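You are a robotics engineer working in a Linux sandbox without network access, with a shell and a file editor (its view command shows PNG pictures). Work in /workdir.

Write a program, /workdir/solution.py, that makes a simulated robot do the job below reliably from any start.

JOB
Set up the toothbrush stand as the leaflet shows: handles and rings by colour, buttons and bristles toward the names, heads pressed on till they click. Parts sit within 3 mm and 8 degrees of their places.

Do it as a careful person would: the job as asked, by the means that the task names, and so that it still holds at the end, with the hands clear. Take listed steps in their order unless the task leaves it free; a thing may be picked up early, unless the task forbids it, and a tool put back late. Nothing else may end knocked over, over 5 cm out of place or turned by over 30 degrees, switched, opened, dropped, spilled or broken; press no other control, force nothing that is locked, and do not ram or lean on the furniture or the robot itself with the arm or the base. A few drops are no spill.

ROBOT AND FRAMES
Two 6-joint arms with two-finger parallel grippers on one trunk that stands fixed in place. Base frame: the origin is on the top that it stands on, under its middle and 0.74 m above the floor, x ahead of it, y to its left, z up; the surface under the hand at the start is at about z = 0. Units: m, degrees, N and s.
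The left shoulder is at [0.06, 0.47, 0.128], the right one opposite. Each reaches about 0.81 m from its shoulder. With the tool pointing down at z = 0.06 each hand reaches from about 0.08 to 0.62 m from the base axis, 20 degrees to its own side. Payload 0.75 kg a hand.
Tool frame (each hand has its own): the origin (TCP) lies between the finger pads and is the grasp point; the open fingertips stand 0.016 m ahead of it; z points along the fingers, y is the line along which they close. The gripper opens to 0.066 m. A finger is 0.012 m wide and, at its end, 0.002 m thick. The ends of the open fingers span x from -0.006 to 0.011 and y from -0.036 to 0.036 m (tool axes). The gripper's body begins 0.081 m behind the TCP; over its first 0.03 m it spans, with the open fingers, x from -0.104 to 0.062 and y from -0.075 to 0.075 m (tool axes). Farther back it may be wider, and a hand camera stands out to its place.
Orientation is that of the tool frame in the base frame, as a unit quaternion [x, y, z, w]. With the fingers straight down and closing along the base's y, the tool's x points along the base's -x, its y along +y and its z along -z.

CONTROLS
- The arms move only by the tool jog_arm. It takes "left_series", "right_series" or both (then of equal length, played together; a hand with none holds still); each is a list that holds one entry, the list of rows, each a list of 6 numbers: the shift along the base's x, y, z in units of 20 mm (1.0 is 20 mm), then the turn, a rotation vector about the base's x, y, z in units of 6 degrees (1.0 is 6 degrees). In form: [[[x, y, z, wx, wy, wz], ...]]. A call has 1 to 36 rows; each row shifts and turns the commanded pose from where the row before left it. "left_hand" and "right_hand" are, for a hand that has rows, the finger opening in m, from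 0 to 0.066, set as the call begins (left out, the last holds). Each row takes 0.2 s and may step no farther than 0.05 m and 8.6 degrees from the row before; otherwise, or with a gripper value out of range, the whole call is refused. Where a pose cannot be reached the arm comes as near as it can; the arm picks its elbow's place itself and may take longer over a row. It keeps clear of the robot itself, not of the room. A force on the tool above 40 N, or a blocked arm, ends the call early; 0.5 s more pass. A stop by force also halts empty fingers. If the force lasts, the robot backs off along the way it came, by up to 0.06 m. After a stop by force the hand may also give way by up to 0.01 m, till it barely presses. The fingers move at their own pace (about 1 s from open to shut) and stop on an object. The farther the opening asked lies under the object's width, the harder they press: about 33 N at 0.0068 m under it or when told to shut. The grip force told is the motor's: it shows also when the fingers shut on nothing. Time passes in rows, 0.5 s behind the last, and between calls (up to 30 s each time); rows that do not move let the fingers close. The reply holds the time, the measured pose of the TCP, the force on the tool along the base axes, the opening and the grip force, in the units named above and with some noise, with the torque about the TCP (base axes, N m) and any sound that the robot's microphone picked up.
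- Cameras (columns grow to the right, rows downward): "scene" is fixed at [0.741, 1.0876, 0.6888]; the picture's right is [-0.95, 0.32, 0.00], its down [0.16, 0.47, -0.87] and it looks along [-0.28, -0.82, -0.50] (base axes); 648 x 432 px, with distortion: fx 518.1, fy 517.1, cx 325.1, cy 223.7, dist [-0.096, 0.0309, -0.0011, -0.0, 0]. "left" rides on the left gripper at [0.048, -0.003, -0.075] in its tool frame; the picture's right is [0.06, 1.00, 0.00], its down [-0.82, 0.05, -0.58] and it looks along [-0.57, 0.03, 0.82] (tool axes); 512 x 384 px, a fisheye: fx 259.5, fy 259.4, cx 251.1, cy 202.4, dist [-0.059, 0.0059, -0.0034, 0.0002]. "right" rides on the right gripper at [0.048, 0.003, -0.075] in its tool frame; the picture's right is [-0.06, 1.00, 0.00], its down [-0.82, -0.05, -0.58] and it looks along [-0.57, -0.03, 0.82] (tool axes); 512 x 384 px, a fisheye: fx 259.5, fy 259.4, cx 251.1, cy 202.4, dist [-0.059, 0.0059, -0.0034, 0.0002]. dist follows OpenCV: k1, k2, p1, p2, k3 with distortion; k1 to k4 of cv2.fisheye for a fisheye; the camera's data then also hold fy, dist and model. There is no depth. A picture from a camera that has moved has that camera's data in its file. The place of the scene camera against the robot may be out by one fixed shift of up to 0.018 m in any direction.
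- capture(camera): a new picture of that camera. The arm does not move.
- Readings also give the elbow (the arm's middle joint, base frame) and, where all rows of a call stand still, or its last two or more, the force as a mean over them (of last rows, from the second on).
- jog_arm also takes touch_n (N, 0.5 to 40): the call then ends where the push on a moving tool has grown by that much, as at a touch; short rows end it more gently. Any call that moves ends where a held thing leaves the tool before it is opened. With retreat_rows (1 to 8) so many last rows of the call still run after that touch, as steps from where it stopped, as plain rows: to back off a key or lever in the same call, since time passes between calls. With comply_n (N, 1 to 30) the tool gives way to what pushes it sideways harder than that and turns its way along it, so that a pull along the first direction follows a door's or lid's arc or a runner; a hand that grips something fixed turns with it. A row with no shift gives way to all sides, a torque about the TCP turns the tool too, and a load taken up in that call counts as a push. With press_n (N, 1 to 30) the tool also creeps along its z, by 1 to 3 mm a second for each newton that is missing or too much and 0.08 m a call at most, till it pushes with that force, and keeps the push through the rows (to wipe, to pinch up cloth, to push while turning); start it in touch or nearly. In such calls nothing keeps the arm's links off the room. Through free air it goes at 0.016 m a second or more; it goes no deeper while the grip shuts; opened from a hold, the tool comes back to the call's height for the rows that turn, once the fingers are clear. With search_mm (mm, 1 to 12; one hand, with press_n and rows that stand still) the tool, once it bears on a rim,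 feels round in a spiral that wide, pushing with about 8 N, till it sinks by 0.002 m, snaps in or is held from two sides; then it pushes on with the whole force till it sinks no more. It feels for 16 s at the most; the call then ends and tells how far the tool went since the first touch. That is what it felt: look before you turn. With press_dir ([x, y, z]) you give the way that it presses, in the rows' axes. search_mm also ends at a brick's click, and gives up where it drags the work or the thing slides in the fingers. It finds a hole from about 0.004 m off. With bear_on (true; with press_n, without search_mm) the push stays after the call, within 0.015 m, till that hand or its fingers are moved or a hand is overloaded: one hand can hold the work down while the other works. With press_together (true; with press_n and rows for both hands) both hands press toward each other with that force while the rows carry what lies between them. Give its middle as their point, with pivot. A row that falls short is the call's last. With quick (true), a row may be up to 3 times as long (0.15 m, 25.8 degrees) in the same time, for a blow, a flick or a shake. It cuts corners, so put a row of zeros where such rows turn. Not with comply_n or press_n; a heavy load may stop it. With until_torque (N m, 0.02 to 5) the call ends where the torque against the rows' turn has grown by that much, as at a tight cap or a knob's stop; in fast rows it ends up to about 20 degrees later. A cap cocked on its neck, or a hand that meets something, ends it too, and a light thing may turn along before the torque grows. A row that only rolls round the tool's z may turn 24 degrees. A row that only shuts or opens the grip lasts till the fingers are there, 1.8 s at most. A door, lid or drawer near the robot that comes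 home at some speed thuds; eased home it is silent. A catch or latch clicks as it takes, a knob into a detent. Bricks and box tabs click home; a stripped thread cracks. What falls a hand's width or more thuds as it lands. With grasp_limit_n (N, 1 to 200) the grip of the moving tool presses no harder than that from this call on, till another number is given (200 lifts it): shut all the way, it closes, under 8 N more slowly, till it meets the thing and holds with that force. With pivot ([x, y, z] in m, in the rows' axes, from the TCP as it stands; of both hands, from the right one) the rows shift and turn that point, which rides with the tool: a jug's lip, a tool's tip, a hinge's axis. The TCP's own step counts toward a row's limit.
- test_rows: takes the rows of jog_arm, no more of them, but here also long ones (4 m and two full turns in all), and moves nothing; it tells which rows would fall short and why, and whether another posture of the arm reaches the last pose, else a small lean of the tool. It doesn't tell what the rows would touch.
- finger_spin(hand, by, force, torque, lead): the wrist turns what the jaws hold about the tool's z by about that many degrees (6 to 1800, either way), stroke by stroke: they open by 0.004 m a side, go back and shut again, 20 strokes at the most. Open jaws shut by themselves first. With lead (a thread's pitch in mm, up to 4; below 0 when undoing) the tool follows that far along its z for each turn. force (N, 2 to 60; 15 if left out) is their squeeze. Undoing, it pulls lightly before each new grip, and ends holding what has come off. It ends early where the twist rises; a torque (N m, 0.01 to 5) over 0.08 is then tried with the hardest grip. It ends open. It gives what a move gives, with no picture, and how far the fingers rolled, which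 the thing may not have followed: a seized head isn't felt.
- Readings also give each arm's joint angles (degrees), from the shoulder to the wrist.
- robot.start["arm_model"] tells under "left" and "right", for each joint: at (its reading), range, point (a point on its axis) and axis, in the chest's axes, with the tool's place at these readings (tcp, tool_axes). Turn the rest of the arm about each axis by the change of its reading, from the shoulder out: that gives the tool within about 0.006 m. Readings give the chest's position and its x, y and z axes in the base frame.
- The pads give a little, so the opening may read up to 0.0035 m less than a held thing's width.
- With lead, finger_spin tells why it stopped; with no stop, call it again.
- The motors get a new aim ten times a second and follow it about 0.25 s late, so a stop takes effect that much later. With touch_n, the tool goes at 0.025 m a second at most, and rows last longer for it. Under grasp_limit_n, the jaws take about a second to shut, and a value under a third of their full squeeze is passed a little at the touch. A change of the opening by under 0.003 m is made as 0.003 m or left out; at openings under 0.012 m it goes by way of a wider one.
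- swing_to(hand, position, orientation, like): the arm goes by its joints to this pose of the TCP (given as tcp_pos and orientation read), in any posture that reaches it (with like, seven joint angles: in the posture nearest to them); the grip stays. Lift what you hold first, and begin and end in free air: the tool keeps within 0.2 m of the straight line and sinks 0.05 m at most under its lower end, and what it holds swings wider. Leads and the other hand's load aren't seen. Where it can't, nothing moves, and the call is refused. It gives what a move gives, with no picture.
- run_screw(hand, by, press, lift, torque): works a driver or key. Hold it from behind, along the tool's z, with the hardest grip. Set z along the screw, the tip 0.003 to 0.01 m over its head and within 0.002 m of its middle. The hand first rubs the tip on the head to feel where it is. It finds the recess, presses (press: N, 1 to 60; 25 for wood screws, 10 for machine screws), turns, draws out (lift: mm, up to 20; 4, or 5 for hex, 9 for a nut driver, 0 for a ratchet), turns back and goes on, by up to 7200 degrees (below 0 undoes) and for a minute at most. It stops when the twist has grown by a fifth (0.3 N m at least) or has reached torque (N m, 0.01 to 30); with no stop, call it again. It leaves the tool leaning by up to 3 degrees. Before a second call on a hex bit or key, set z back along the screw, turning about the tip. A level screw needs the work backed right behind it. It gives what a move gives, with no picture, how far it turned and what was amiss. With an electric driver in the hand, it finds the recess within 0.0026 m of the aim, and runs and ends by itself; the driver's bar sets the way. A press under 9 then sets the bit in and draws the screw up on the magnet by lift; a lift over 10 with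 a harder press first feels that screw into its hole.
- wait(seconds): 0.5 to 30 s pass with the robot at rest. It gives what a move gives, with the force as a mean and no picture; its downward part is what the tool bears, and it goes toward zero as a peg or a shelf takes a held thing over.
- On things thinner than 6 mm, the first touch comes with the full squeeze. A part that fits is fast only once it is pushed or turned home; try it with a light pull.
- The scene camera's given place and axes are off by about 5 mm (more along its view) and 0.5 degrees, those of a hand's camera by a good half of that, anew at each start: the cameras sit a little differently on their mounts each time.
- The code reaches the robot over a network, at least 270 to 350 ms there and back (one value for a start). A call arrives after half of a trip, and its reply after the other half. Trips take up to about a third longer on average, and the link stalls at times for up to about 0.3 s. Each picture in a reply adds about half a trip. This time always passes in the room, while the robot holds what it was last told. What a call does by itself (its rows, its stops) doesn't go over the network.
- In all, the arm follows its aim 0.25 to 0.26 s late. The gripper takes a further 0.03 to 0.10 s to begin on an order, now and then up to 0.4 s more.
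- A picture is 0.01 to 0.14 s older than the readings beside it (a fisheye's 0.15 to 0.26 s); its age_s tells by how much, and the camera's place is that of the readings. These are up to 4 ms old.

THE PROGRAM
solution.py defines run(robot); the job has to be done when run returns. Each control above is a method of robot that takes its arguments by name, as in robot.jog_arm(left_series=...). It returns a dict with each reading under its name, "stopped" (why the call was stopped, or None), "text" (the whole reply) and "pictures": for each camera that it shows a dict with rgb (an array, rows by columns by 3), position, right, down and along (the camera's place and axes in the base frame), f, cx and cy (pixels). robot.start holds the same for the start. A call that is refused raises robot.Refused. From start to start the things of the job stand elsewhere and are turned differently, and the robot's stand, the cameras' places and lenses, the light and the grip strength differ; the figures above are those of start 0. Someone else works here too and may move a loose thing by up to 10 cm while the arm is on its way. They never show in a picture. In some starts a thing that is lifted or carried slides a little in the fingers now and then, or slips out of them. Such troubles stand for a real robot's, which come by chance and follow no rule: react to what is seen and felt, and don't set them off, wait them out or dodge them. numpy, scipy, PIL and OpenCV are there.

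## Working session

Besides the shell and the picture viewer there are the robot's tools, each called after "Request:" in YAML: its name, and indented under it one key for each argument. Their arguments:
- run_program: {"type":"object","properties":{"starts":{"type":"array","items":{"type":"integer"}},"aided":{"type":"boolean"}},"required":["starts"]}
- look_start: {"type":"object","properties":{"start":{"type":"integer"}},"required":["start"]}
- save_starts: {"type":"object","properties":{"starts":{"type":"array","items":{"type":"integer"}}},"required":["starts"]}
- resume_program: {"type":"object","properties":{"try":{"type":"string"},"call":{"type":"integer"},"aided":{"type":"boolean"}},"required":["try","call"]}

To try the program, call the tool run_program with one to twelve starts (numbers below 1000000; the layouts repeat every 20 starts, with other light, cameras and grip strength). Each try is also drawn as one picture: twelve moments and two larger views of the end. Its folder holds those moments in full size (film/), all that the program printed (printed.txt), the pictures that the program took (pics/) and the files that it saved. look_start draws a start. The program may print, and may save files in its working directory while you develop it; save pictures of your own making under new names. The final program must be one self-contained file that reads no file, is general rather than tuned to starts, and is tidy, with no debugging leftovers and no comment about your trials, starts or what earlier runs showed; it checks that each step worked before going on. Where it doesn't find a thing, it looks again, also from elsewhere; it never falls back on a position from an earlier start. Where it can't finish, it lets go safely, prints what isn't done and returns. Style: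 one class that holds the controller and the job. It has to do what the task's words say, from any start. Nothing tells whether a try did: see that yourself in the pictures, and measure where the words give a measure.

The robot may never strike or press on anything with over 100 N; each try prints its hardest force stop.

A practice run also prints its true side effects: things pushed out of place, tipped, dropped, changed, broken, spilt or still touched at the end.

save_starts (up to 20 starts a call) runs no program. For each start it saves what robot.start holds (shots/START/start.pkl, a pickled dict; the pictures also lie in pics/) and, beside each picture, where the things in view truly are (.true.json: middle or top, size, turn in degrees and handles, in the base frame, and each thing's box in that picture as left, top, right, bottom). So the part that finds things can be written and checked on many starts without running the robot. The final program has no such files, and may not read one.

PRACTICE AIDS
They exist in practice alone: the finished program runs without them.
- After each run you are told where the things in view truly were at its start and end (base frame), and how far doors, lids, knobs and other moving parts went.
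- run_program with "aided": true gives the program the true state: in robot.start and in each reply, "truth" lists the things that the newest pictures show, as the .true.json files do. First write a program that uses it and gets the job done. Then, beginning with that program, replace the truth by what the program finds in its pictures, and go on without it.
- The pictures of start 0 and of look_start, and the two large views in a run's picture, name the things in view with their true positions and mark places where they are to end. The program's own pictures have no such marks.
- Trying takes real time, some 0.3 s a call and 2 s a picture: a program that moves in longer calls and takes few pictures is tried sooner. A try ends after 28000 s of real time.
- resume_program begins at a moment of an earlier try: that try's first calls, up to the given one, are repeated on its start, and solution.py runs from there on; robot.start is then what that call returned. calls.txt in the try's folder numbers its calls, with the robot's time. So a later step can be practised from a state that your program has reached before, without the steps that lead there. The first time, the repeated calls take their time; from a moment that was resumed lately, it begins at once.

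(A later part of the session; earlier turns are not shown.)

View /tmp/sc0.png

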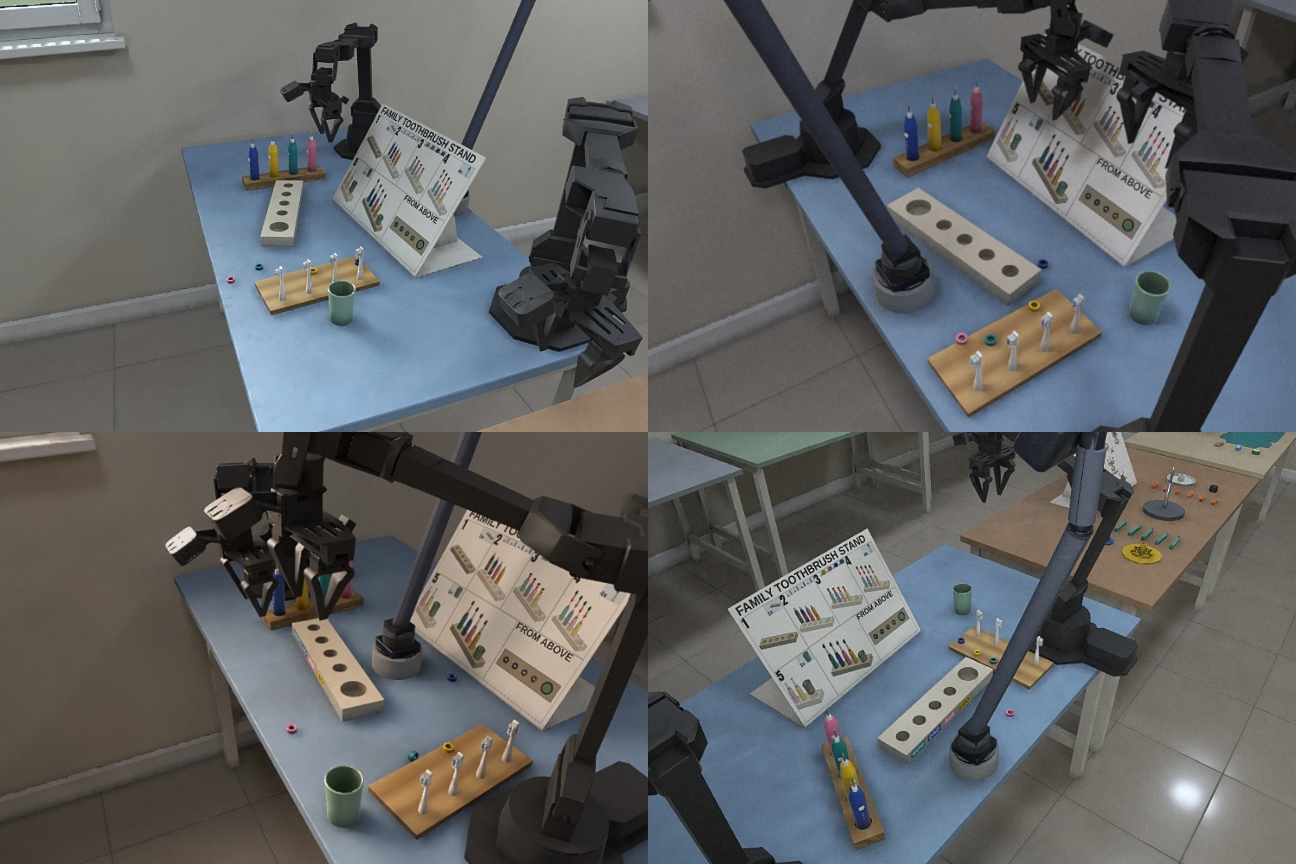

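View /tmp/sc4.png

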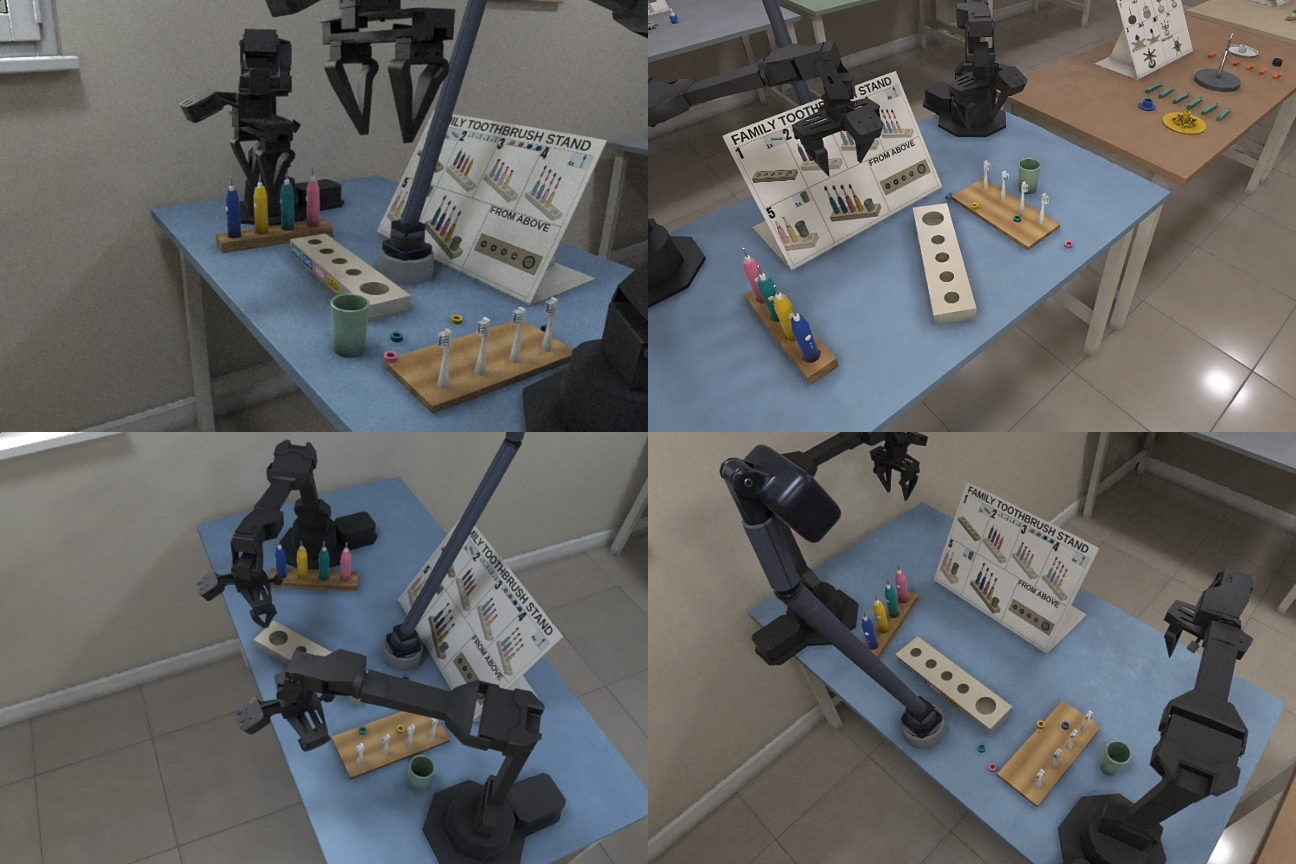

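View /tmp/sc8.png

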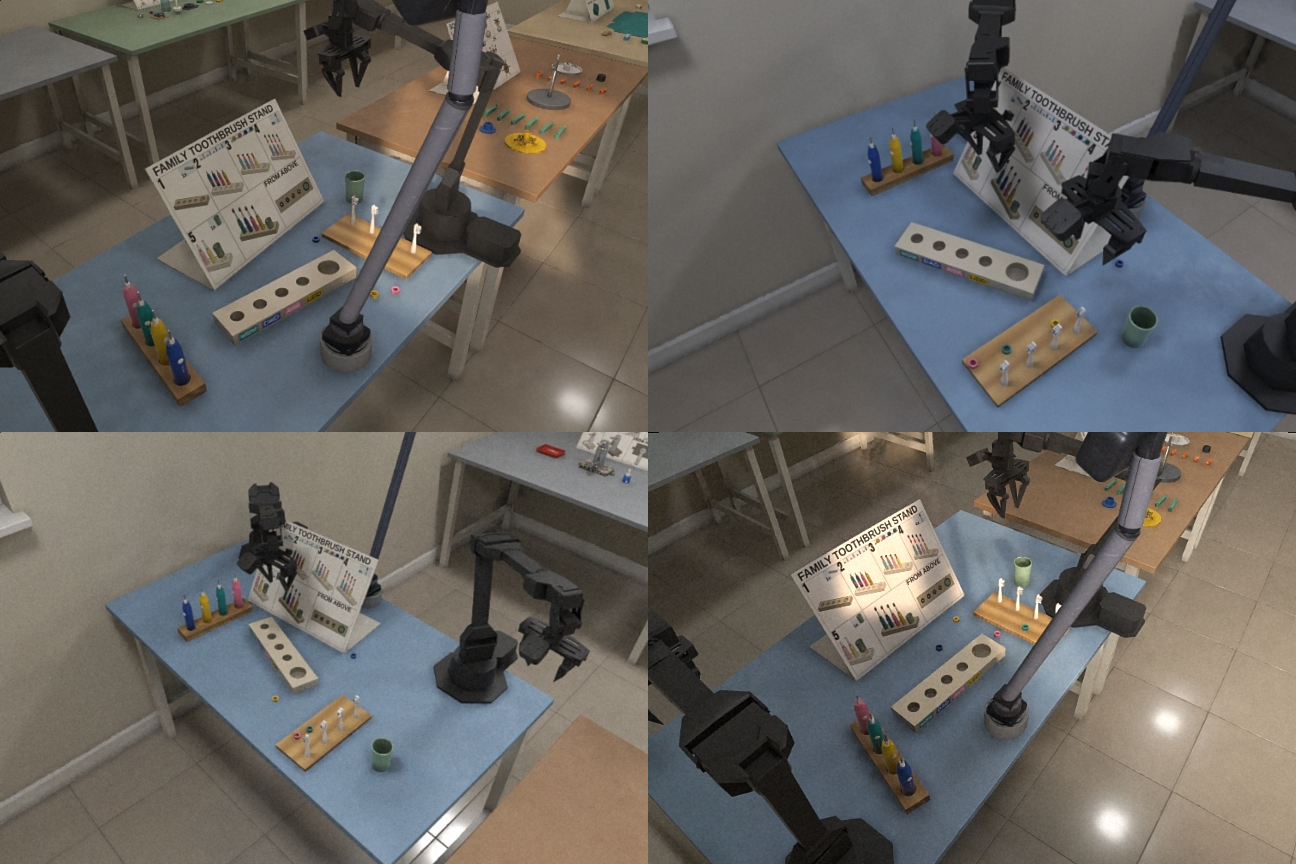

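View /tmp/sc12.png

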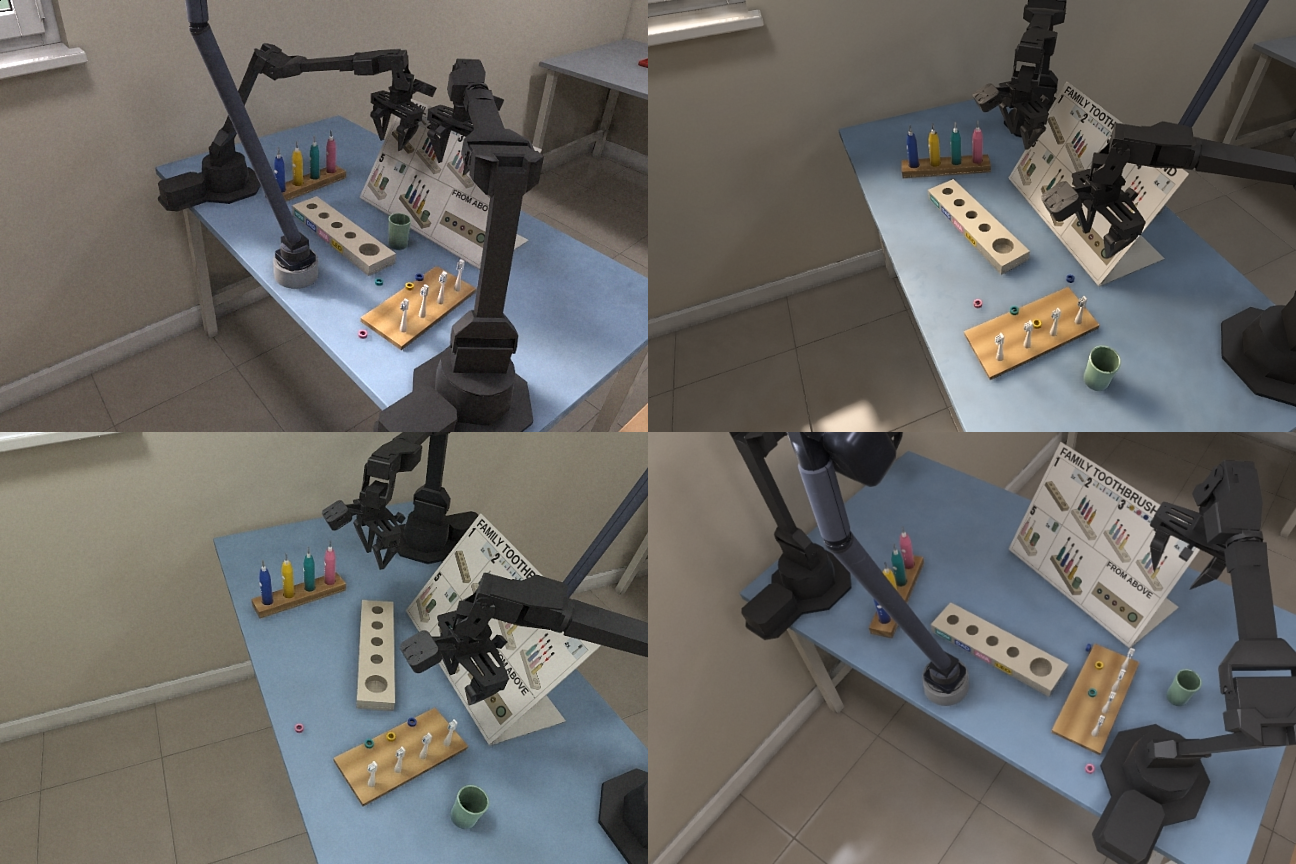

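View /tmp/sc16.png

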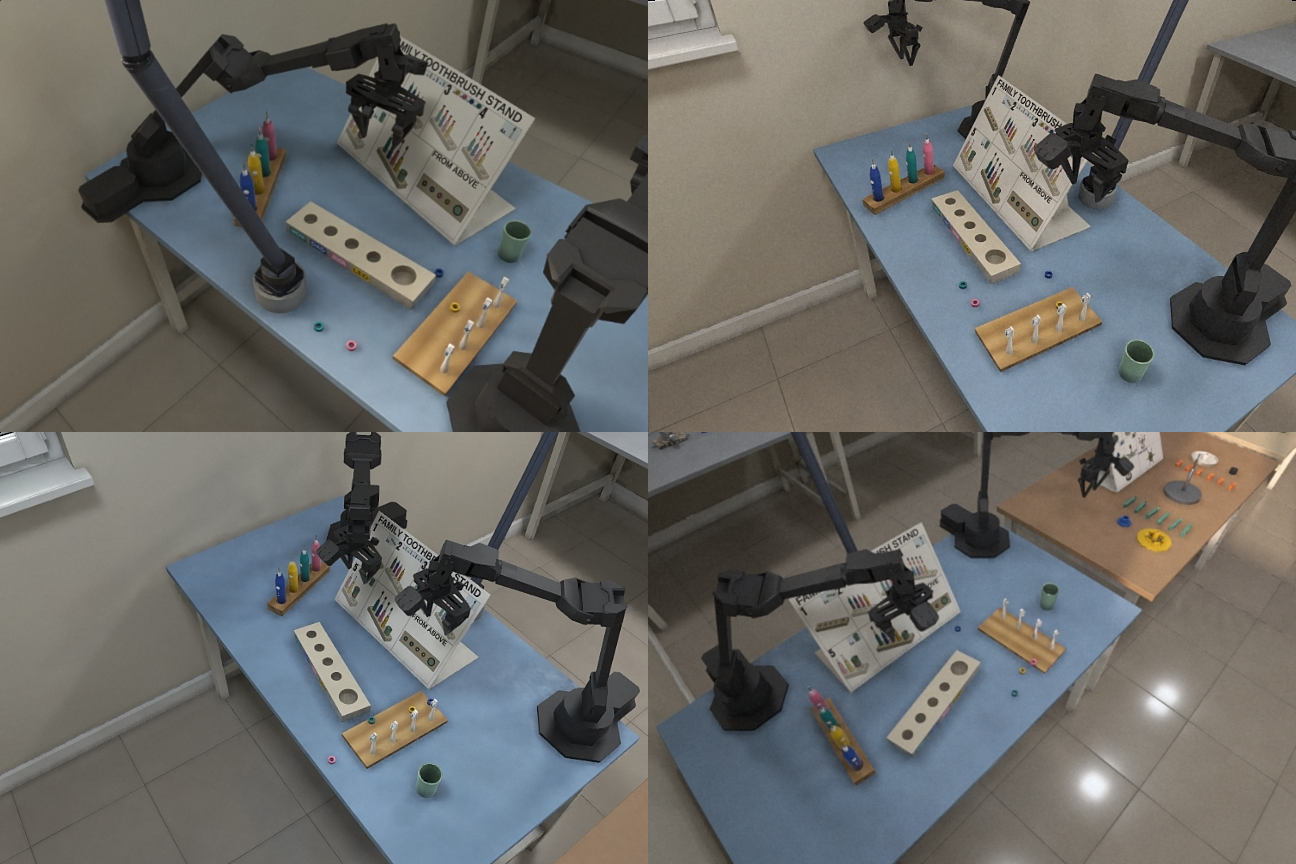

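```bash
cd /workdir; python3 - <<'E'
import pickle,json,numpy as np
for s in range(20):
    d=pickle.load(open(f'shots/{s}/start.pkl','rb'))
    T={}
    for c in ['scene','left','right']:
        L=json.load(open(f'shots/{s}/pics/000_{c}.true.json'))['things']
        for t in L:
            T[(t['name'],tuple(t['centre']))]=t
    am=d['arm_model']
    print('==',s,'chest',d['chest position'],np.round(d['chest axes'][0],2),'sh',am['left']['point'][1],am['right']['point'][1],'L',d['left_tcp_pos'],'R',d['right_tcp_pos'],'cam',d['pictures']['scene']['position'],d['pictures']['scene']['f'])
    print('   '+'; '.join(f"{k[0].replace('brush ','').replace('marker ','').replace('tooth','')} {k[1][0]:.2f},{k[1][1]:.2f},{k[1][2]:.3f} {t['yaw']:.0f}" for k,t in sorted(T.items())))
E
```

```text
== 0 chest [-0.0001, -0.0, 0.1282] [1. 0. 0.] sh [0.06, 0.47, 0.0] [0.06, -0.47, 0.0] L [0.3068, 0.736, 0.2092] R [0.3277, -0.1262, 0.216] cam [0.741  1.0876 0.6888] 518.1
   blue handle 0.48,-0.31,0.080 99; blue ring 0.35,0.19,0.016 -147; fresh head 0.37,0.24,0.052 95; fresh head 0.43,0.25,0.052 95; fresh head 0.49,0.26,0.052 95; fresh head 0.55,0.26,0.052 95; green rinse cup 0.45,0.34,0.038 -28; handle block 0.39,-0.32,0.012 90; leaflet 0.18,0.05,0.133 96; pink handle 0.30,-0.32,0.080 84; pink ring 0.64,0.15,0.004 -26; teal handle 0.36,-0.32,0.080 76; teal ring 0.57,0.12,0.004 -133; stand 0.45,-0.10,0.015 69; yellow handle 0.42,-0.32,0.080 106; yellow ring 0.46,0.19,0.016 122
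== 1 chest [0.0, -0.0, 0.1279] [ 1. -0.  0.] sh [0.06, 0.47, 0.0] [0.06, -0.47, 0.0] L [0.3437, 0.0767, 0.2162] R [0.293, -0.1989, 0.2982] cam [-0.2429 -0.5765  0.6893] 540.8
   blue handle 0.19,0.32,0.080 -74; blue ring 0.23,-0.08,0.004 -39; fresh head -0.01,-0.23,0.052 -89; fresh head 0.05,-0.23,0.052 -89; fresh head 0.11,-0.23,0.052 -89; fresh head 0.17,-0.23,0.052 -89; green rinse cup 0.30,-0.26,0.038 -171; handle block 0.28,0.33,0.012 -83; leaflet 0.44,0.05,0.133 -89; pink handle 0.37,0.34,0.080 -89; pink ring 0.02,-0.15,0.016 -122; teal handle 0.31,0.33,0.080 -97; teal ring 0.06,-0.17,0.016 -89; stand 0.13,0.04,0.015 101; yellow handle 0.25,0.32,0.080 -67; yellow ring 0.15,-0.15,0.016 -172
== 2 chest [0.0001, 0.0001, 0.1281] [1. 0. 0.] sh [0.06, 0.47, 0.0] [0.06, -0.47, 0.0] L [0.284, 0.2128, 0.3147] R [0.2866, -0.002, 0.2143] cam [0.499  0.7122 0.5995] 512.8
   blue handle 0.15,-0.28,0.080 102; blue ring -0.07,0.09,0.004 -154; fresh head -0.00,0.32,0.052 98; fresh head 0.06,0.33,0.052 98; fresh head 0.12,0.34,0.052 98; fresh head 0.17,0.34,0.052 98; green rinse cup 0.27,0.29,0.038 -41; handle block 0.06,-0.28,0.012 93; peg board 0.09,0.30,0.014 98; pink handle -0.03,-0.29,0.080 87; pink ring 0.27,0.09,0.004 45; teal handle 0.03,-0.28,0.080 79; teal ring 0.12,0.24,0.008 13; stand 0.12,-0.05,0.015 83; yellow handle 0.09,-0.28,0.080 109; yellow ring 0.06,0.26,0.016 -53
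== 3 chest [-0.0, 0.0, 0.1278] [ 1. -0.  0.] sh [0.06, 0.47, 0.0] [0.06, -0.47, 0.0] L [0.3945, 0.4712, 0.2018] R [0.3143, -0.482, 0.3399] cam [-0.4058  0.5382  0.8654] 520.6
   blue handle 0.06,0.25,0.080 -108; blue ring 0.26,-0.28,0.016 33; fresh head 0.06,-0.33,0.052 -90; fresh head 0.12,-0.33,0.052 -90; fresh head 0.18,-0.33,0.052 -90; fresh head 0.24,-0.33,0.052 -90; green rinse cup 0.35,-0.41,0.038 -1; handle block 0.14,0.21,0.012 -117; peg board 0.15,-0.30,0.014 -90; pink handle 0.22,0.17,0.080 -123; pink ring 0.02,-0.16,0.004 -116; teal handle 0.17,0.19,0.080 -131; teal ring 0.14,-0.27,0.016 -82; stand 0.15,-0.07,0.015 -87; yellow handle 0.12,0.22,0.080 -101; yellow ring 0.19,-0.27,0.016 45
== 4 chest [0.0001, -0.0001, 0.128] [1. 0. 0.] sh [0.06, 0.47, 0.0] [0.06, -0.47, 0.0] L [0.2868, 0.3052, 0.3447] R [0.2862, -0.0101, 0.2147] cam [0.5921 0.7221 0.4332] 540.8
   blue handle 0.23,-0.29,0.080 93; blue ring -0.04,0.29,0.008 81; fresh head 0.01,0.33,0.052 86; fresh head 0.07,0.32,0.052 86; fresh head 0.13,0.32,0.052 86; fresh head 0.19,0.31,0.052 86; green rinse cup 0.23,0.17,0.038 105; handle block 0.14,-0.28,0.012 84; peg board 0.09,0.29,0.014 86; pink handle 0.05,-0.28,0.080 78; pink ring 0.21,0.23,0.016 0; teal handle 0.11,-0.28,0.080 70; teal ring 0.16,0.18,0.004 143; stand 0.11,-0.04,0.015 85; yellow handle 0.17,-0.29,0.080 100; yellow ring 0.04,0.19,0.004 73
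== 5 chest [0.0, -0.0, 0.1279] [1. 0. 0.] sh [0.06, 0.47, 0.0] [0.06, -0.47, 0.0] L [0.3542, 0.2219, 0.2179] R [0.3354, -0.1058, 0.2441] cam [ 1.028  -0.4329  0.7424] 486.6
   blue handle 0.50,-0.32,0.080 100; blue ring 0.31,0.16,0.009 -131; fresh head 0.35,0.24,0.052 90; fresh head 0.41,0.24,0.052 90; fresh head 0.47,0.24,0.052 90; fresh head 0.53,0.24,0.052 90; green rinse cup 0.41,0.33,0.038 -70; leaflet 0.17,-0.04,0.133 91; peg board 0.44,0.22,0.014 90; pink handle 0.32,-0.32,0.080 85; pink ring 0.61,0.24,0.004 119; teal handle 0.38,-0.32,0.080 77; teal ring 0.49,0.21,0.016 65; stand 0.46,0.00,0.015 149; yellow handle 0.44,-0.32,0.080 107; yellow ring 0.39,0.17,0.016 134
== 6 chest [0.0001, 0.0, 0.1279] [1. 0. 0.] sh [0.06, 0.47, 0.0] [0.06, -0.47, 0.0] L [0.3457, 0.2356, 0.2182] R [0.3395, -0.0878, 0.2163] cam [0.4955 0.7066 1.1224] 540.8
   blue handle 0.20,-0.37,0.080 74; fresh head 0.04,0.24,0.052 90; fresh head 0.10,0.24,0.052 90; fresh head 0.16,0.24,0.052 90; fresh head 0.22,0.24,0.052 90; green rinse cup 0.12,0.33,0.038 -179; handle block 0.12,-0.33,0.012 65; peg board 0.13,0.21,0.014 90; pink handle 0.03,-0.29,0.080 59; pink ring 0.28,0.14,0.004 -165; teal handle 0.09,-0.32,0.080 51; teal ring 0.18,0.17,0.016 138; stand 0.22,-0.05,0.015 -56; yellow handle 0.14,-0.34,0.080 81; yellow ring 0.10,0.20,0.016 51
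== 7 chest [-0.0002, -0.0, 0.1281] [ 1. -0.  0.] sh [0.06, 0.47, 0.0] [0.06, -0.47, 0.0] L [0.395, 0.4691, 0.2446] R [0.3665, -0.3933, 0.2524] cam [-0.3046 -0.4148  0.9529] 451.2
   blue handle 0.08,0.27,0.080 -61; blue ring 0.22,-0.25,0.016 8; fresh head 0.06,-0.28,0.052 -90; fresh head 0.12,-0.28,0.052 -90; fresh head 0.18,-0.28,0.052 -90; fresh head 0.24,-0.28,0.052 -90; green rinse cup 0.21,-0.38,0.038 -54; handle block 0.17,0.30,0.012 -70; peg board 0.15,-0.26,0.014 -90; pink handle 0.25,0.33,0.080 -76; pink ring 0.03,-0.18,0.004 70; teal handle 0.19,0.31,0.080 -84; teal ring 0.05,-0.13,0.004 143; stand 0.13,0.04,0.015 -91; yellow handle 0.14,0.29,0.080 -54; yellow ring 0.18,-0.20,0.016 -114
== 8 chest [-0.0, -0.0001, 0.1279] [ 1. -0.  0.] sh [0.06, 0.47, 0.0] [0.06, -0.47, 0.0] L [0.3945, 0.4686, 0.2019] R [0.3313, -0.4192, 0.328] cam [-0.4229  0.5524  0.8344] 540.8
   blue handle 0.18,0.25,0.080 -91; blue ring 0.28,-0.23,0.004 18; fresh head 0.06,-0.33,0.052 -90; fresh head 0.12,-0.33,0.052 -90; fresh head 0.18,-0.33,0.052 -90; fresh head 0.24,-0.33,0.052 -90; green rinse cup 0.31,-0.43,0.038 -56; handle block 0.27,0.24,0.012 -100; leaflet 0.44,-0.15,0.133 -85; pink handle 0.35,0.22,0.080 -106; pink ring 0.02,-0.20,0.004 101; teal handle 0.30,0.23,0.080 -114; teal ring 0.07,-0.12,0.004 64; stand 0.19,-0.04,0.015 -101; yellow handle 0.24,0.24,0.080 -84; yellow ring 0.05,-0.16,0.004 159
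== 9 chest [0.0, -0.0002, 0.1279] [1. 0. 0.] sh [0.06, 0.47, 0.0] [0.06, -0.47, 0.0] L [0.3162, 0.1566, 0.2172] R [0.3256, -0.1323, 0.2169] cam [0.7797 0.4561 0.8215] 470.3
   blue handle 0.46,-0.42,0.080 100; blue ring 0.14,0.12,0.004 -113; fresh head 0.34,0.19,0.052 91; fresh head 0.40,0.19,0.052 91; fresh head 0.46,0.19,0.052 91; fresh head 0.52,0.20,0.052 91; green rinse cup 0.25,0.26,0.038 31; leaflet 0.17,-0.14,0.133 92; peg board 0.43,0.17,0.014 91; pink handle 0.28,-0.42,0.080 85; pink ring 0.54,0.13,0.016 -92; teal handle 0.34,-0.42,0.080 77; teal ring 0.48,0.15,0.016 25; stand 0.41,-0.07,0.015 122; yellow handle 0.40,-0.42,0.080 107; yellow ring 0.36,0.16,0.016 -91
== 10 chest [-0.0, -0.0, 0.1278] [1. 0. 0.] sh [0.06, 0.47, 0.0] [0.06, -0.47, 0.0] L [0.1916, 0.7024, 0.2824] R [0.3484, -0.0382, 0.2151] cam [1.1438 0.9828 1.12  ] 540.8
   blue handle 0.54,-0.26,0.080 95; blue ring 0.24,0.17,0.004 94; fresh head 0.42,0.35,0.052 92; fresh head 0.48,0.35,0.052 92; fresh head 0.54,0.35,0.052 92; fresh head 0.60,0.35,0.052 92; green rinse cup 0.48,0.49,0.038 28; handle block 0.45,-0.26,0.012 86; leaflet 0.18,-0.08,0.133 96; pink handle 0.36,-0.25,0.080 80; pink ring 0.58,0.29,0.016 59; teal handle 0.42,-0.25,0.080 72; teal ring 0.54,0.30,0.016 92; stand 0.40,0.02,0.015 75; yellow handle 0.47,-0.26,0.080 102; yellow ring 0.53,0.14,0.004 -164
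== 11 chest [0.0001, 0.0001, 0.128] [1. 0. 0.] sh [0.06, 0.47, 0.0] [0.06, -0.47, 0.0] L [0.3957, 0.4683, 0.2658] R [0.2684, -0.4014, 0.2721] cam [-0.301   0.5325  0.9148] 467.7
   blue handle 0.06,0.27,0.080 -99; blue ring 0.27,-0.09,0.004 -166; fresh head 0.06,-0.33,0.052 -90; fresh head 0.12,-0.33,0.052 -90; fresh head 0.18,-0.33,0.052 -90; fresh head 0.24,-0.33,0.052 -90; green rinse cup 0.24,-0.46,0.038 162; leaflet 0.45,-0.10,0.133 -93; peg board 0.15,-0.30,0.014 -90; pink handle 0.23,0.21,0.080 -114; pink ring 0.17,-0.22,0.004 -54; teal handle 0.17,0.23,0.080 -122; teal ring 0.12,-0.28,0.016 -90; stand 0.17,-0.02,0.015 -96; yellow handle 0.12,0.25,0.080 -92; yellow ring 0.30,-0.20,0.004 170
== 12 chest [-0.0001, 0.0001, 0.1279] [ 1. -0.  0.] sh [0.06, 0.47, 0.0] [0.06, -0.47, 0.0] L [0.3429, 0.0826, 0.2153] R [0.3165, -0.1556, 0.2561] cam [-0.5043 -0.8257  0.7857] 540.8
   blue handle 0.15,0.32,0.080 -78; blue ring 0.21,-0.18,0.016 82; fresh head 0.07,-0.28,0.052 -83; fresh head 0.13,-0.28,0.052 -83; fresh head 0.18,-0.27,0.052 -83; fresh head 0.24,-0.26,0.052 -83; green rinse cup 0.27,-0.05,0.038 39; leaflet 0.43,-0.02,0.133 -87; peg board 0.15,-0.24,0.014 -83; pink handle 0.33,0.33,0.080 -93; pink ring 0.00,-0.24,0.004 -175; teal handle 0.27,0.32,0.080 -101; teal ring 0.13,-0.13,0.004 99; stand 0.17,0.06,0.015 -90; yellow handle 0.21,0.32,0.080 -71; yellow ring 0.17,-0.19,0.016 111
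== 13 chest [0.0002, -0.0001, 0.1282] [1. 0. 0.] sh [0.06, 0.47, 0.0] [0.06, -0.47, 0.0] L [0.3594, 0.2126, 0.2164] R [0.3247, -0.1338, 0.2162] cam [0.776  0.6063 0.7763] 439.7
   blue handle 0.51,-0.38,0.080 82; blue ring 0.33,0.14,0.004 161; fresh head 0.38,0.24,0.052 92; fresh head 0.44,0.24,0.052 92; fresh head 0.50,0.25,0.052 92; fresh head 0.56,0.25,0.052 92; green rinse cup 0.41,0.36,0.038 -34; leaflet 0.19,-0.03,0.133 91; peg board 0.47,0.22,0.014 92; pink handle 0.34,-0.33,0.080 67; pink ring 0.54,0.11,0.004 -30; teal handle 0.40,-0.35,0.080 59; teal ring 0.48,0.17,0.016 -27; stand 0.45,-0.10,0.015 101; yellow handle 0.46,-0.36,0.080 89; yellow ring 0.46,0.21,0.016 -20
== 14 chest [0.0001, -0.0001, 0.128] [1. 0. 0.] sh [0.06, 0.47, 0.0] [0.06, -0.47, 0.0] L [0.3735, 0.1859, 0.2163] R [0.3694, -0.1918, 0.2165] cam [0.7446 0.5619 0.8262] 460.6
   blue handle 0.59,-0.34,0.080 107; blue ring 0.40,0.12,0.016 -134; fresh head 0.35,0.19,0.052 100; fresh head 0.41,0.20,0.052 100; fresh head 0.47,0.21,0.052 100; fresh head 0.53,0.22,0.052 100; green rinse cup 0.39,0.33,0.038 -74; handle block 0.50,-0.35,0.012 98; peg board 0.45,0.17,0.014 100; pink handle 0.41,-0.36,0.080 92; pink ring 0.62,0.05,0.004 5; teal handle 0.47,-0.35,0.080 84; teal ring 0.50,0.14,0.016 69; stand 0.39,-0.09,0.015 66; yellow handle 0.53,-0.34,0.080 114; yellow ring 0.45,0.14,0.016 -165
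== 15 chest [-0.0001, -0.0002, 0.1279] [1. 0. 0.] sh [0.06, 0.47, 0.0] [0.06, -0.47, 0.0] L [0.3943, 0.4715, 0.2018] R [0.2575, -0.3305, 0.3363] cam [-0.4146 -0.3519  0.967 ] 494.9
   blue handle 0.06,0.22,0.080 -62; blue ring 0.26,-0.22,0.008 9; fresh head 0.07,-0.33,0.052 -85; fresh head 0.13,-0.32,0.052 -85; fresh head 0.19,-0.32,0.052 -85; fresh head 0.25,-0.31,0.052 -85; green rinse cup 0.26,-0.44,0.038 -13; handle block 0.14,0.25,0.012 -71; peg board 0.16,-0.29,0.014 -85; pink handle 0.23,0.28,0.080 -77; pink ring -0.00,-0.35,0.004 92; teal handle 0.17,0.26,0.080 -85; teal ring 0.15,-0.28,0.016 85; stand 0.14,-0.05,0.015 -90; yellow handle 0.12,0.24,0.080 -55; yellow ring 0.22,-0.26,0.016 114
== 16 chest [0.0, -0.0, 0.1282] [ 1. -0.  0.] sh [0.06, 0.47, 0.0] [0.06, -0.47, 0.0] L [0.2872, -0.0041, 0.215] R [0.3372, -0.4937, 0.289] cam [-0.4035 -0.4776  0.8569] 540.8
   blue handle 0.10,0.20,0.080 -50; blue ring 0.24,-0.21,0.004 179; fresh head 0.06,-0.33,0.052 -90; fresh head 0.12,-0.33,0.052 -90; fresh head 0.18,-0.33,0.052 -90; fresh head 0.24,-0.33,0.052 -90; green rinse cup 0.38,-0.29,0.038 115; handle block 0.18,0.24,0.012 -59; leaflet 0.46,-0.01,0.133 -104; pink handle 0.26,0.29,0.080 -65; pink ring -0.00,-0.18,0.004 -172; teal handle 0.21,0.26,0.080 -73; teal ring -0.01,-0.11,0.004 -159; stand 0.17,-0.05,0.015 -88; yellow handle 0.15,0.23,0.080 -43; yellow ring 0.18,-0.28,0.016 -90
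== 17 chest [-0.0, -0.0001, 0.1281] [1. 0. 0.] sh [0.06, 0.47, 0.0] [0.06, -0.47, 0.0] L [0.2861, 0.2093, 0.286] R [0.2908, -0.6038, 0.2566] cam [0.8332 0.7128 0.8276] 471.2
   blue handle 0.54,-0.28,0.080 112; blue ring 0.30,0.17,0.004 169; fresh head 0.32,0.31,0.052 87; fresh head 0.38,0.31,0.052 87; fresh head 0.44,0.30,0.052 87; fresh head 0.50,0.30,0.052 87; green rinse cup 0.32,0.46,0.038 43; leaflet 0.19,-0.12,0.133 88; peg board 0.41,0.28,0.014 87; pink handle 0.36,-0.32,0.080 97; pink ring 0.49,0.15,0.004 -121; teal handle 0.42,-0.31,0.080 89; teal ring 0.49,0.10,0.004 141; stand 0.38,-0.04,0.015 88; yellow handle 0.48,-0.29,0.080 119; yellow ring 0.34,0.26,0.016 -18
== 18 chest [-0.0002, 0.0, 0.128] [1. 0. 0.] sh [0.06, 0.47, 0.0] [0.06, -0.47, 0.0] L [0.3209, 0.1487, 0.2662] R [0.3282, -0.1248, 0.2172] cam [1.0095 0.7005 1.1551] 540.8
   blue handle 0.45,-0.33,0.080 119; blue ring 0.33,0.20,0.016 64; fresh head 0.36,0.24,0.052 87; fresh head 0.42,0.23,0.052 87; fresh head 0.48,0.23,0.052 87; fresh head 0.55,0.23,0.052 87; green rinse cup 0.50,0.37,0.038 -149; leaflet 0.21,-0.05,0.133 91; peg board 0.45,0.21,0.014 87; pink handle 0.28,-0.39,0.080 104; pink ring 0.64,0.19,0.004 129; teal handle 0.34,-0.37,0.080 96; teal ring 0.49,0.16,0.016 74; stand 0.48,-0.04,0.015 80; yellow handle 0.40,-0.35,0.080 126; yellow ring 0.39,0.19,0.016 -79
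== 19 chest [-0.0, 0.0001, 0.128] [1. 0. 0.] sh [0.06, 0.47, 0.0] [0.06, -0.47, 0.0] L [0.3074, 0.7356, 0.2058] R [0.3373, -0.0954, 0.2151] cam [ 0.8716 -0.4031  0.9619] 395.1
   blue handle 0.44,-0.37,0.080 91; blue clamp collar 0.38,0.95,0.012 90; blue ring 0.30,0.11,0.004 -68; fresh head 0.38,0.24,0.052 94; fresh head 0.44,0.24,0.052 94; fresh head 0.50,0.24,0.052 94; fresh head 0.56,0.25,0.052 94; green rinse cup 0.44,0.38,0.038 -137; leaflet 0.16,-0.05,0.133 89; pink handle 0.27,-0.34,0.080 76; pink ring 0.55,0.17,0.016 -101; teal handle 0.33,-0.35,0.080 68; teal ring 0.58,0.06,0.004 -11; stand 0.45,-0.11,0.015 102; yellow handle 0.39,-0.36,0.080 98; yellow ring 0.55,0.13,0.004 177
```

```bash
mkdir -p /workdir/dev; cd /workdir; cat > dev/lib0.py <<'E'
import numpy as np, time, pickle
from scipy.spatial.transform import Rotation as Rot
from PIL import Image
def pose(r,h):
    return np.array(r[h+'_tcp_pos']),Rot.from_quat(r[h+'_orientation']).as_matrix()
def Rz(a): return Rot.from_euler('z',a,degrees=True).as_matrix()
def Ry(a): return Rot.from_euler('y',a,degrees=True).as_matrix()
DOWN=np.diag([-1.,1,-1])
def ori(yaw,pitch=0):
    # pitch: fingers lean forward (toward heading yaw) by so many degrees
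    return Rz(yaw)@Ry(-pitch)@DOWN
class B:
    def __init__(s,robot):
        s.r=robot; s.last=robot.start
        s.cmd={h:pose(robot.start,h) for h in('left','right')}
    def go(s,h,p,R,step=0.03,ang=7,still=1,**kw):
        p0,R0=s.cmd[h]
        p=np.array(p,float)
        w=Rot.from_matrix(R@R0.T).as_rotvec(degrees=True)
        n=int(max(1,np.ceil(np.linalg.norm(p-p0)/step),np.ceil(np.linalg.norm(w)/ang)))
        rows=[list((p-p0)/n/0.02)+list(w/n/6)]*n+[[0]*6]*still
        while rows:
            r=s.r.jog_arm(**{h+'_series':[[[float(x) for x in a] for a in rows[:36]]]},**kw); rows=rows[36:]
        s.cmd[h]=(p,R); s.last=r
        q,Q=pose(r,h)
        print('go',h,np.round(p,4),'err mm',np.round((q-p)*1000,1),'deg',np.round(Rot.from_matrix(Q@R.T).as_rotvec(degrees=True),1),r['stopped'],r[h+'_ft_force'],r[h+'_joint angles'],list(r.get('pictures',{}).keys()), r['clock'])
        return r
E
cat dev/lib0.py > solution.py; cat >> solution.py <<'E'
def run(robot):
    b=B(robot)
    print([a for a in dir(robot) if not a.startswith('_')])
    print(robot.start.keys())
    print(robot.start['truth'])
    r=b.go('right',[0.2,-0.3,0.3],ori(0,20))
    print(r['text'])
    r=b.go('right',[0.25,-0.15,0.2],ori(0,30))
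    r=robot.capture(camera='right'); print(r['text']); print(r.keys())
    r=b.go('right',[0.30,-0.15,0.18],ori(0,30)); robot.capture(camera='right')
    r=b.go('right',[0.32,-0.06,0.2],ori(0,30)); robot.capture(camera='right')
    r=b.go('right',[0.32,-0.24,0.2],ori(0,30)); robot.capture(camera='right')
    r=b.go('right',[0.30,-0.24,0.12],ori(0,25)); robot.capture(camera='right')
    r=b.go('right',[0.30,-0.14,0.10],ori(0,25)); robot.capture(camera='right')
    r=b.go('right',[0.31,-0.04,0.12],ori(0,25)); robot.capture(camera='right')
    print(robot.test_rows(right_series=[[[10,0,0,0,0,0],[10,0,0,0,0,0]]])['text'])
E
```

```text
(no output)
```

Request:
run_program:
  starts: [8]
  aided: true

```text
start 8: the program ran to its end; ended at 19 s after 16 calls; force stops 0; side effects: none; picture: runs/002_start8/film.png
truly, at the start (base frame, m): toothbrush stand middle [0.188, -0.037, 0.015], turned -101.0 degrees; teal brush handle middle [0.296, 0.233, 0.08], turned -114.0 degrees; teal marker ring middle [0.066, -0.123, 0.004], turned 64.0 degrees; blue brush handle middle [0.178, 0.254, 0.08], turned -91.0 degrees; blue marker ring middle [0.275, -0.23, 0.004], turned 18.0 degrees; pink brush handle middle [0.355, 0.223, 0.08], turned -106.0 degrees; pink marker ring middle [0.022, -0.203, 0.004], turned 101.0 degrees; yellow brush handle middle [0.237, 0.244, 0.08], turned -84.0 degrees; yellow marker ring middle [0.05, -0.164, 0.004], turned 159.0 degrees; green rinse cup middle [0.312, -0.433, 0.038], turned -56.0 degrees; fresh brush head middle [0.058, -0.333, 0.052], turned -90.0 degrees; fresh brush head middle [0.118, -0.333, 0.052], turned -90.0 degrees; fresh brush head middle [0.178, -0.333, 0.052], turned -90.0 degrees; fresh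 brush head middle [0.238, -0.333, 0.052], turned -90.0 degrees; handle block middle [0.267, 0.239, 0.012], turned -100.0 degrees; leaflet middle [0.444, -0.152, 0.133], turned -85.0 degrees
truly, at the end (base frame, m): toothbrush stand middle [0.188, -0.037, 0.015], turned -101.0 degrees; teal brush handle middle [0.296, 0.233, 0.08], turned -114.0 degrees; blue brush handle middle [0.178, 0.254, 0.08], turned -91.0 degrees; blue marker ring middle [0.275, -0.23, 0.004], turned 18.0 degrees; pink brush handle middle [0.355, 0.223, 0.08], turned -106.0 degrees; pink marker ring middle [0.022, -0.203, 0.004], turned 101.0 degrees; yellow brush handle middle [0.237, 0.244, 0.08], turned -84.0 degrees; yellow marker ring middle [0.05, -0.164, 0.004], turned 159.0 degrees; green rinse cup middle [0.312, -0.433, 0.038], turned -56.0 degrees; fresh brush head middle [0.058, -0.333, 0.052], turned -90.0 degrees; fresh brush head middle [0.178, -0.333, 0.052], turned -90.0 degrees; fresh brush head middle [0.238, -0.333, 0.052], turned -90.0 degrees; leaflet middle [0.444, -0.152, 0.133], turned -85.0 degrees; handle block middle [0.267, 0.239, 0.012], turned -100.0 degrees; peg board middle [0.15, -0.305, 0.014], turned -90.0 degrees
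top_z': [0.012, 0.092]}, {'name': 'handle block', 'centre': [0.267, 0.239, 0.012], 'size': [0.056, 0.25, 0.024], 'yaw': -100.0, 'tilt': 0, 'foot_top_z': [0.0, 0.024]}, {'name': 'leaflet', 'centre': [0.444, -0.152, 0.133], 'size': [0.42, 0.193, 0.265], 'yaw': -85.0, 'tilt': 0, 'foot_top_z': [0.0, 0.265]}]
go right [ 0.2 -0.3  0.3] err mm [-0.8  1.4  1.6] deg [-0.2 -0.3  0.1] None [3.1, 1.9, 3.8] [67.9, -31.3, 0.0, 107.1, -19.0, 96.2, 64.3] [] 2.1
clock: 2.1
left_tcp_pos: [0.3944, 0.4691, 0.2019]
left_orientation: [0.001, 1.0, 0.002, -0.01]
left_ft_force: [-0.4, 0.7, -0.3]
left_ft_torque: [-0.07, -0.06, -0.03]
left_gripper_width: 0.066
left_finger_force: 0.3
left_joint angles: [0.3, -3.7, 0.0, 99.5, -0.2, 85.5, 0.2]
left_elbow: [0.0999, 0.4701, 0.4309]
right_tcp_pos: [0.1992, -0.2986, 0.3016]
right_orientation: [-0.001, 0.984, -0.002, 0.176]
right_ft_force: [3.1, 1.9, 3.8]
right_ft_torque: [-0.09, 0.07, 0.06]
right_gripper_width: 0.066
right_finger_force: 0.1
right_joint angles: [67.9, -31.3, 0.0, 107.1, -19.0, 96.2, 64.3]
right_elbow: [0.0199, -0.5671, 0.415]
right joints allow a turn about the tool's z of: [110.0, -240.0]
chest position: [-0.0, -0.0001, 0.1279]
chest axes: [[1.0, 0.0, 0.0], [0.0, 1.0, 0.0], [0.0, 0.0, 1.0]]
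go right [ 0.25 -0.15  0.2 ] err mm [-0.8 -5.2 -4.2] deg [-1.2  0.1  0.1] None [-0.9, -4.6, -1.7] [74.3, -4.2, 0.0, 106.2, -30.4, 72.8, 81.7] [] 4.5
taken
dict_keys(['stopped', 'text', 'taken', 'truth', 'pictures'])
go right [ 0.3  -0.15  0.18] err mm [-4.2 -2.9 -4.6] deg [-0.9  0.1 -0. ] None [-2.9, -5.7, -1.7] [66.9, -0.2, 0.0, 105.6, -30.5, 66.1, 77.2] [] 6.4
go right [ 0.32 -0.06  0.2 ] err mm [ 0.1 -2.8 -6.4] deg [-0.9 -0.1 -0.5] None [-2.5, -7.7, -2.5] [68.7, 16.6, 0.0, 79.6, -29.3, 75.2, 74.4] [] 8.6
go right [ 0.32 -0.24  0.2 ] err mm [-2.3  1.9 -3. ] deg [-0.7  0.1  0. ] None [2.1, 5.8, 0.4] [56.0, -13.2, 0.0, 115.5, -27.9, 63.4, 65.3] [] 11.2
go right [ 0.3  -0.24  0.12] err mm [-0.8 -2.2  1.5] deg [-0.1 -0.7 -0.1] None [1.5, -0.1, 3.6] [56.2, -10.2, 0.0, 126.4, -27.2, 52.2, 71.0] [] 13.3
go right [ 0.3  -0.14  0.1 ] err mm [-2.1 -4.7 -3.5] deg [-0.9 -0.4  0. ] None [-2.6, -5.9, 0.3] [65.1, 7.2, 0.0, 110.8, -28.7, 55.1, 80.1] [] 15.7
go right [ 0.31 -0.04  0.12] err mm [-1.4 -5.1 -5. ] deg [-1.  -0.4 -0.4] None [-3.0, -7.9, -1.3] [69.2, 22.8, 0.0, 83.9, -26.2, 67.1, 78.4] [] 18.0
right hand would fall short: row 2 (row 2: the arm is stretched; short by 0.171 m and 0.0 degrees; no clear posture reaches the last pose from here)
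```

```bash
cd /workdir; ls -R runs/002_start8; head -c 1500 runs/002_start8/printed.txt; cat runs/002_start8/calls.txt; python3 - <<'E'
from PIL import Image
import glob
f=sorted(glob.glob('/workdir/runs/002_start8/pics/*right.png'))
print(f)
f=f[-7:]
W=Image.new('RGB',(512*3,384*3))
for i,a in enumerate(f): W.paste(Image.open(a),((i%3)*512,(i//3)*384))
W.save('/tmp/a.png')
E
```

```text
runs/002_start8:
calls.txt
film
film.png
pics
printed.txt
solution.py

runs/002_start8/film:
00_0s.png
01_0s.png
02_6s.png
03_6s.png
04_6s.png
05_12s.png
06_12s.png
07_18s.png
08_18s.png
09_18s.png
10_19s.png
11_19s.png

runs/002_start8/pics:
000_left.json
000_left.png
000_right.json
000_right.png
000_scene.json
000_scene.png
003_right.json
003_right.png
006_right.json
006_right.png
008_right.json
008_right.png
010_right.json
010_right.png
013_right.json
013_right.png
015_right.json
015_right.png
018_right.json
018_right.png
['Refused', 'start']
dict_keys(['stopped', 'text', 'clock', 'left_tcp_pos', 'left_orientation', 'left_ft_force', 'left_ft_torque', 'left_gripper_width', 'left_finger_force', 'left_joint angles', 'left_elbow', 'right_tcp_pos', 'right_orientation', 'right_ft_force', 'right_ft_torque', 'right_gripper_width', 'right_finger_force', 'right_joint angles', 'right_elbow', 'chest position', 'chest axes', 'truth', 'pictures', 'arm_model'])
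[{'name': 'toothbrush stand', 'centre': [0.188, -0.037, 0.015], 'size': [0.32, 0.08, 0.03], 'yaw': -101.0, 'tilt': 0, 'foot_top_z': [0.0, 0.03]}, {'name': 'teal brush handle', 'centre': [0.296, 0.233, 0.08], 'size': [0.028, 0.028, 0.148], 'yaw': -114.0, 'tilt': 0, 'foot_top_z': [0.006, 0.154]}, {'name': 'teal marker ring', 'centre': [0.066, -0.123, 0.004], 'size': [0.018, 0.018, 0.008], 'yaw': 64.0, 'tilt': 0, 'foot_top_z': [0.0, 0.008]}, {'name': 'blue brush handle', 'centre': [0.178, 0.254, 0.08], 'size': [0.028, 0.028, 0.148], 'yaw': -91.0, 'tilt': 0, 'foot_top_z': [0.006, 0.154]}, {'name': 'blue marker ring', 'centre': [0.275, -0.23, 0.004], 'size': [0.018, 0.018, 0.008], 'yaw': 18.0, 'tilt': 0, 'foot_top_z': [0.0, 0.008]}, {'name': 'pink brush handle', 'centre': [0.355, 0.223, 0.08], 'size': [0.028, 0.028, 0.148], 'yaw': -106.0, 'tilt': 0, 'foot_top_z': [0.006, 0.154]}, {'name': 'pink marker ring', 'centre': [0.022, -0.203, 0.004], 'size': [0.018, 0.018, 0.008], 'yaw': 101.0, 'tilt': 0, 'foot_top_z': [0.0, 0.008]}, {'name': 'yellow brush handle',1 2.1 s jog_arm
2 4.5 s jog_arm
3 4.8 s capture
4 6.4 s jog_arm
5 6.7 s capture
6 8.6 s jog_arm
7 8.9 s capture
8 11.2 s jog_arm
9 11.6 s capture
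10 13.3 s jog_arm
11 13.7 s capture
12 15.7 s jog_arm
13 16.0 s capture
14 18.0 s jog_arm
15 18.3 s capture
16 18.7 s test_rows
['/workdir/runs/002_start8/pics/000_right.png', '/workdir/runs/002_start8/pics/003_right.png', '/workdir/runs/002_start8/pics/006_right.png', '/workdir/runs/002_start8/pics/008_right.png', '/workdir/runs/002_start8/pics/010_right.png', '/workdir/runs/002_start8/pics/013_right.png', '/workdir/runs/002_start8/pics/015_right.png', '/workdir/runs/002_start8/pics/018_right.png']
```

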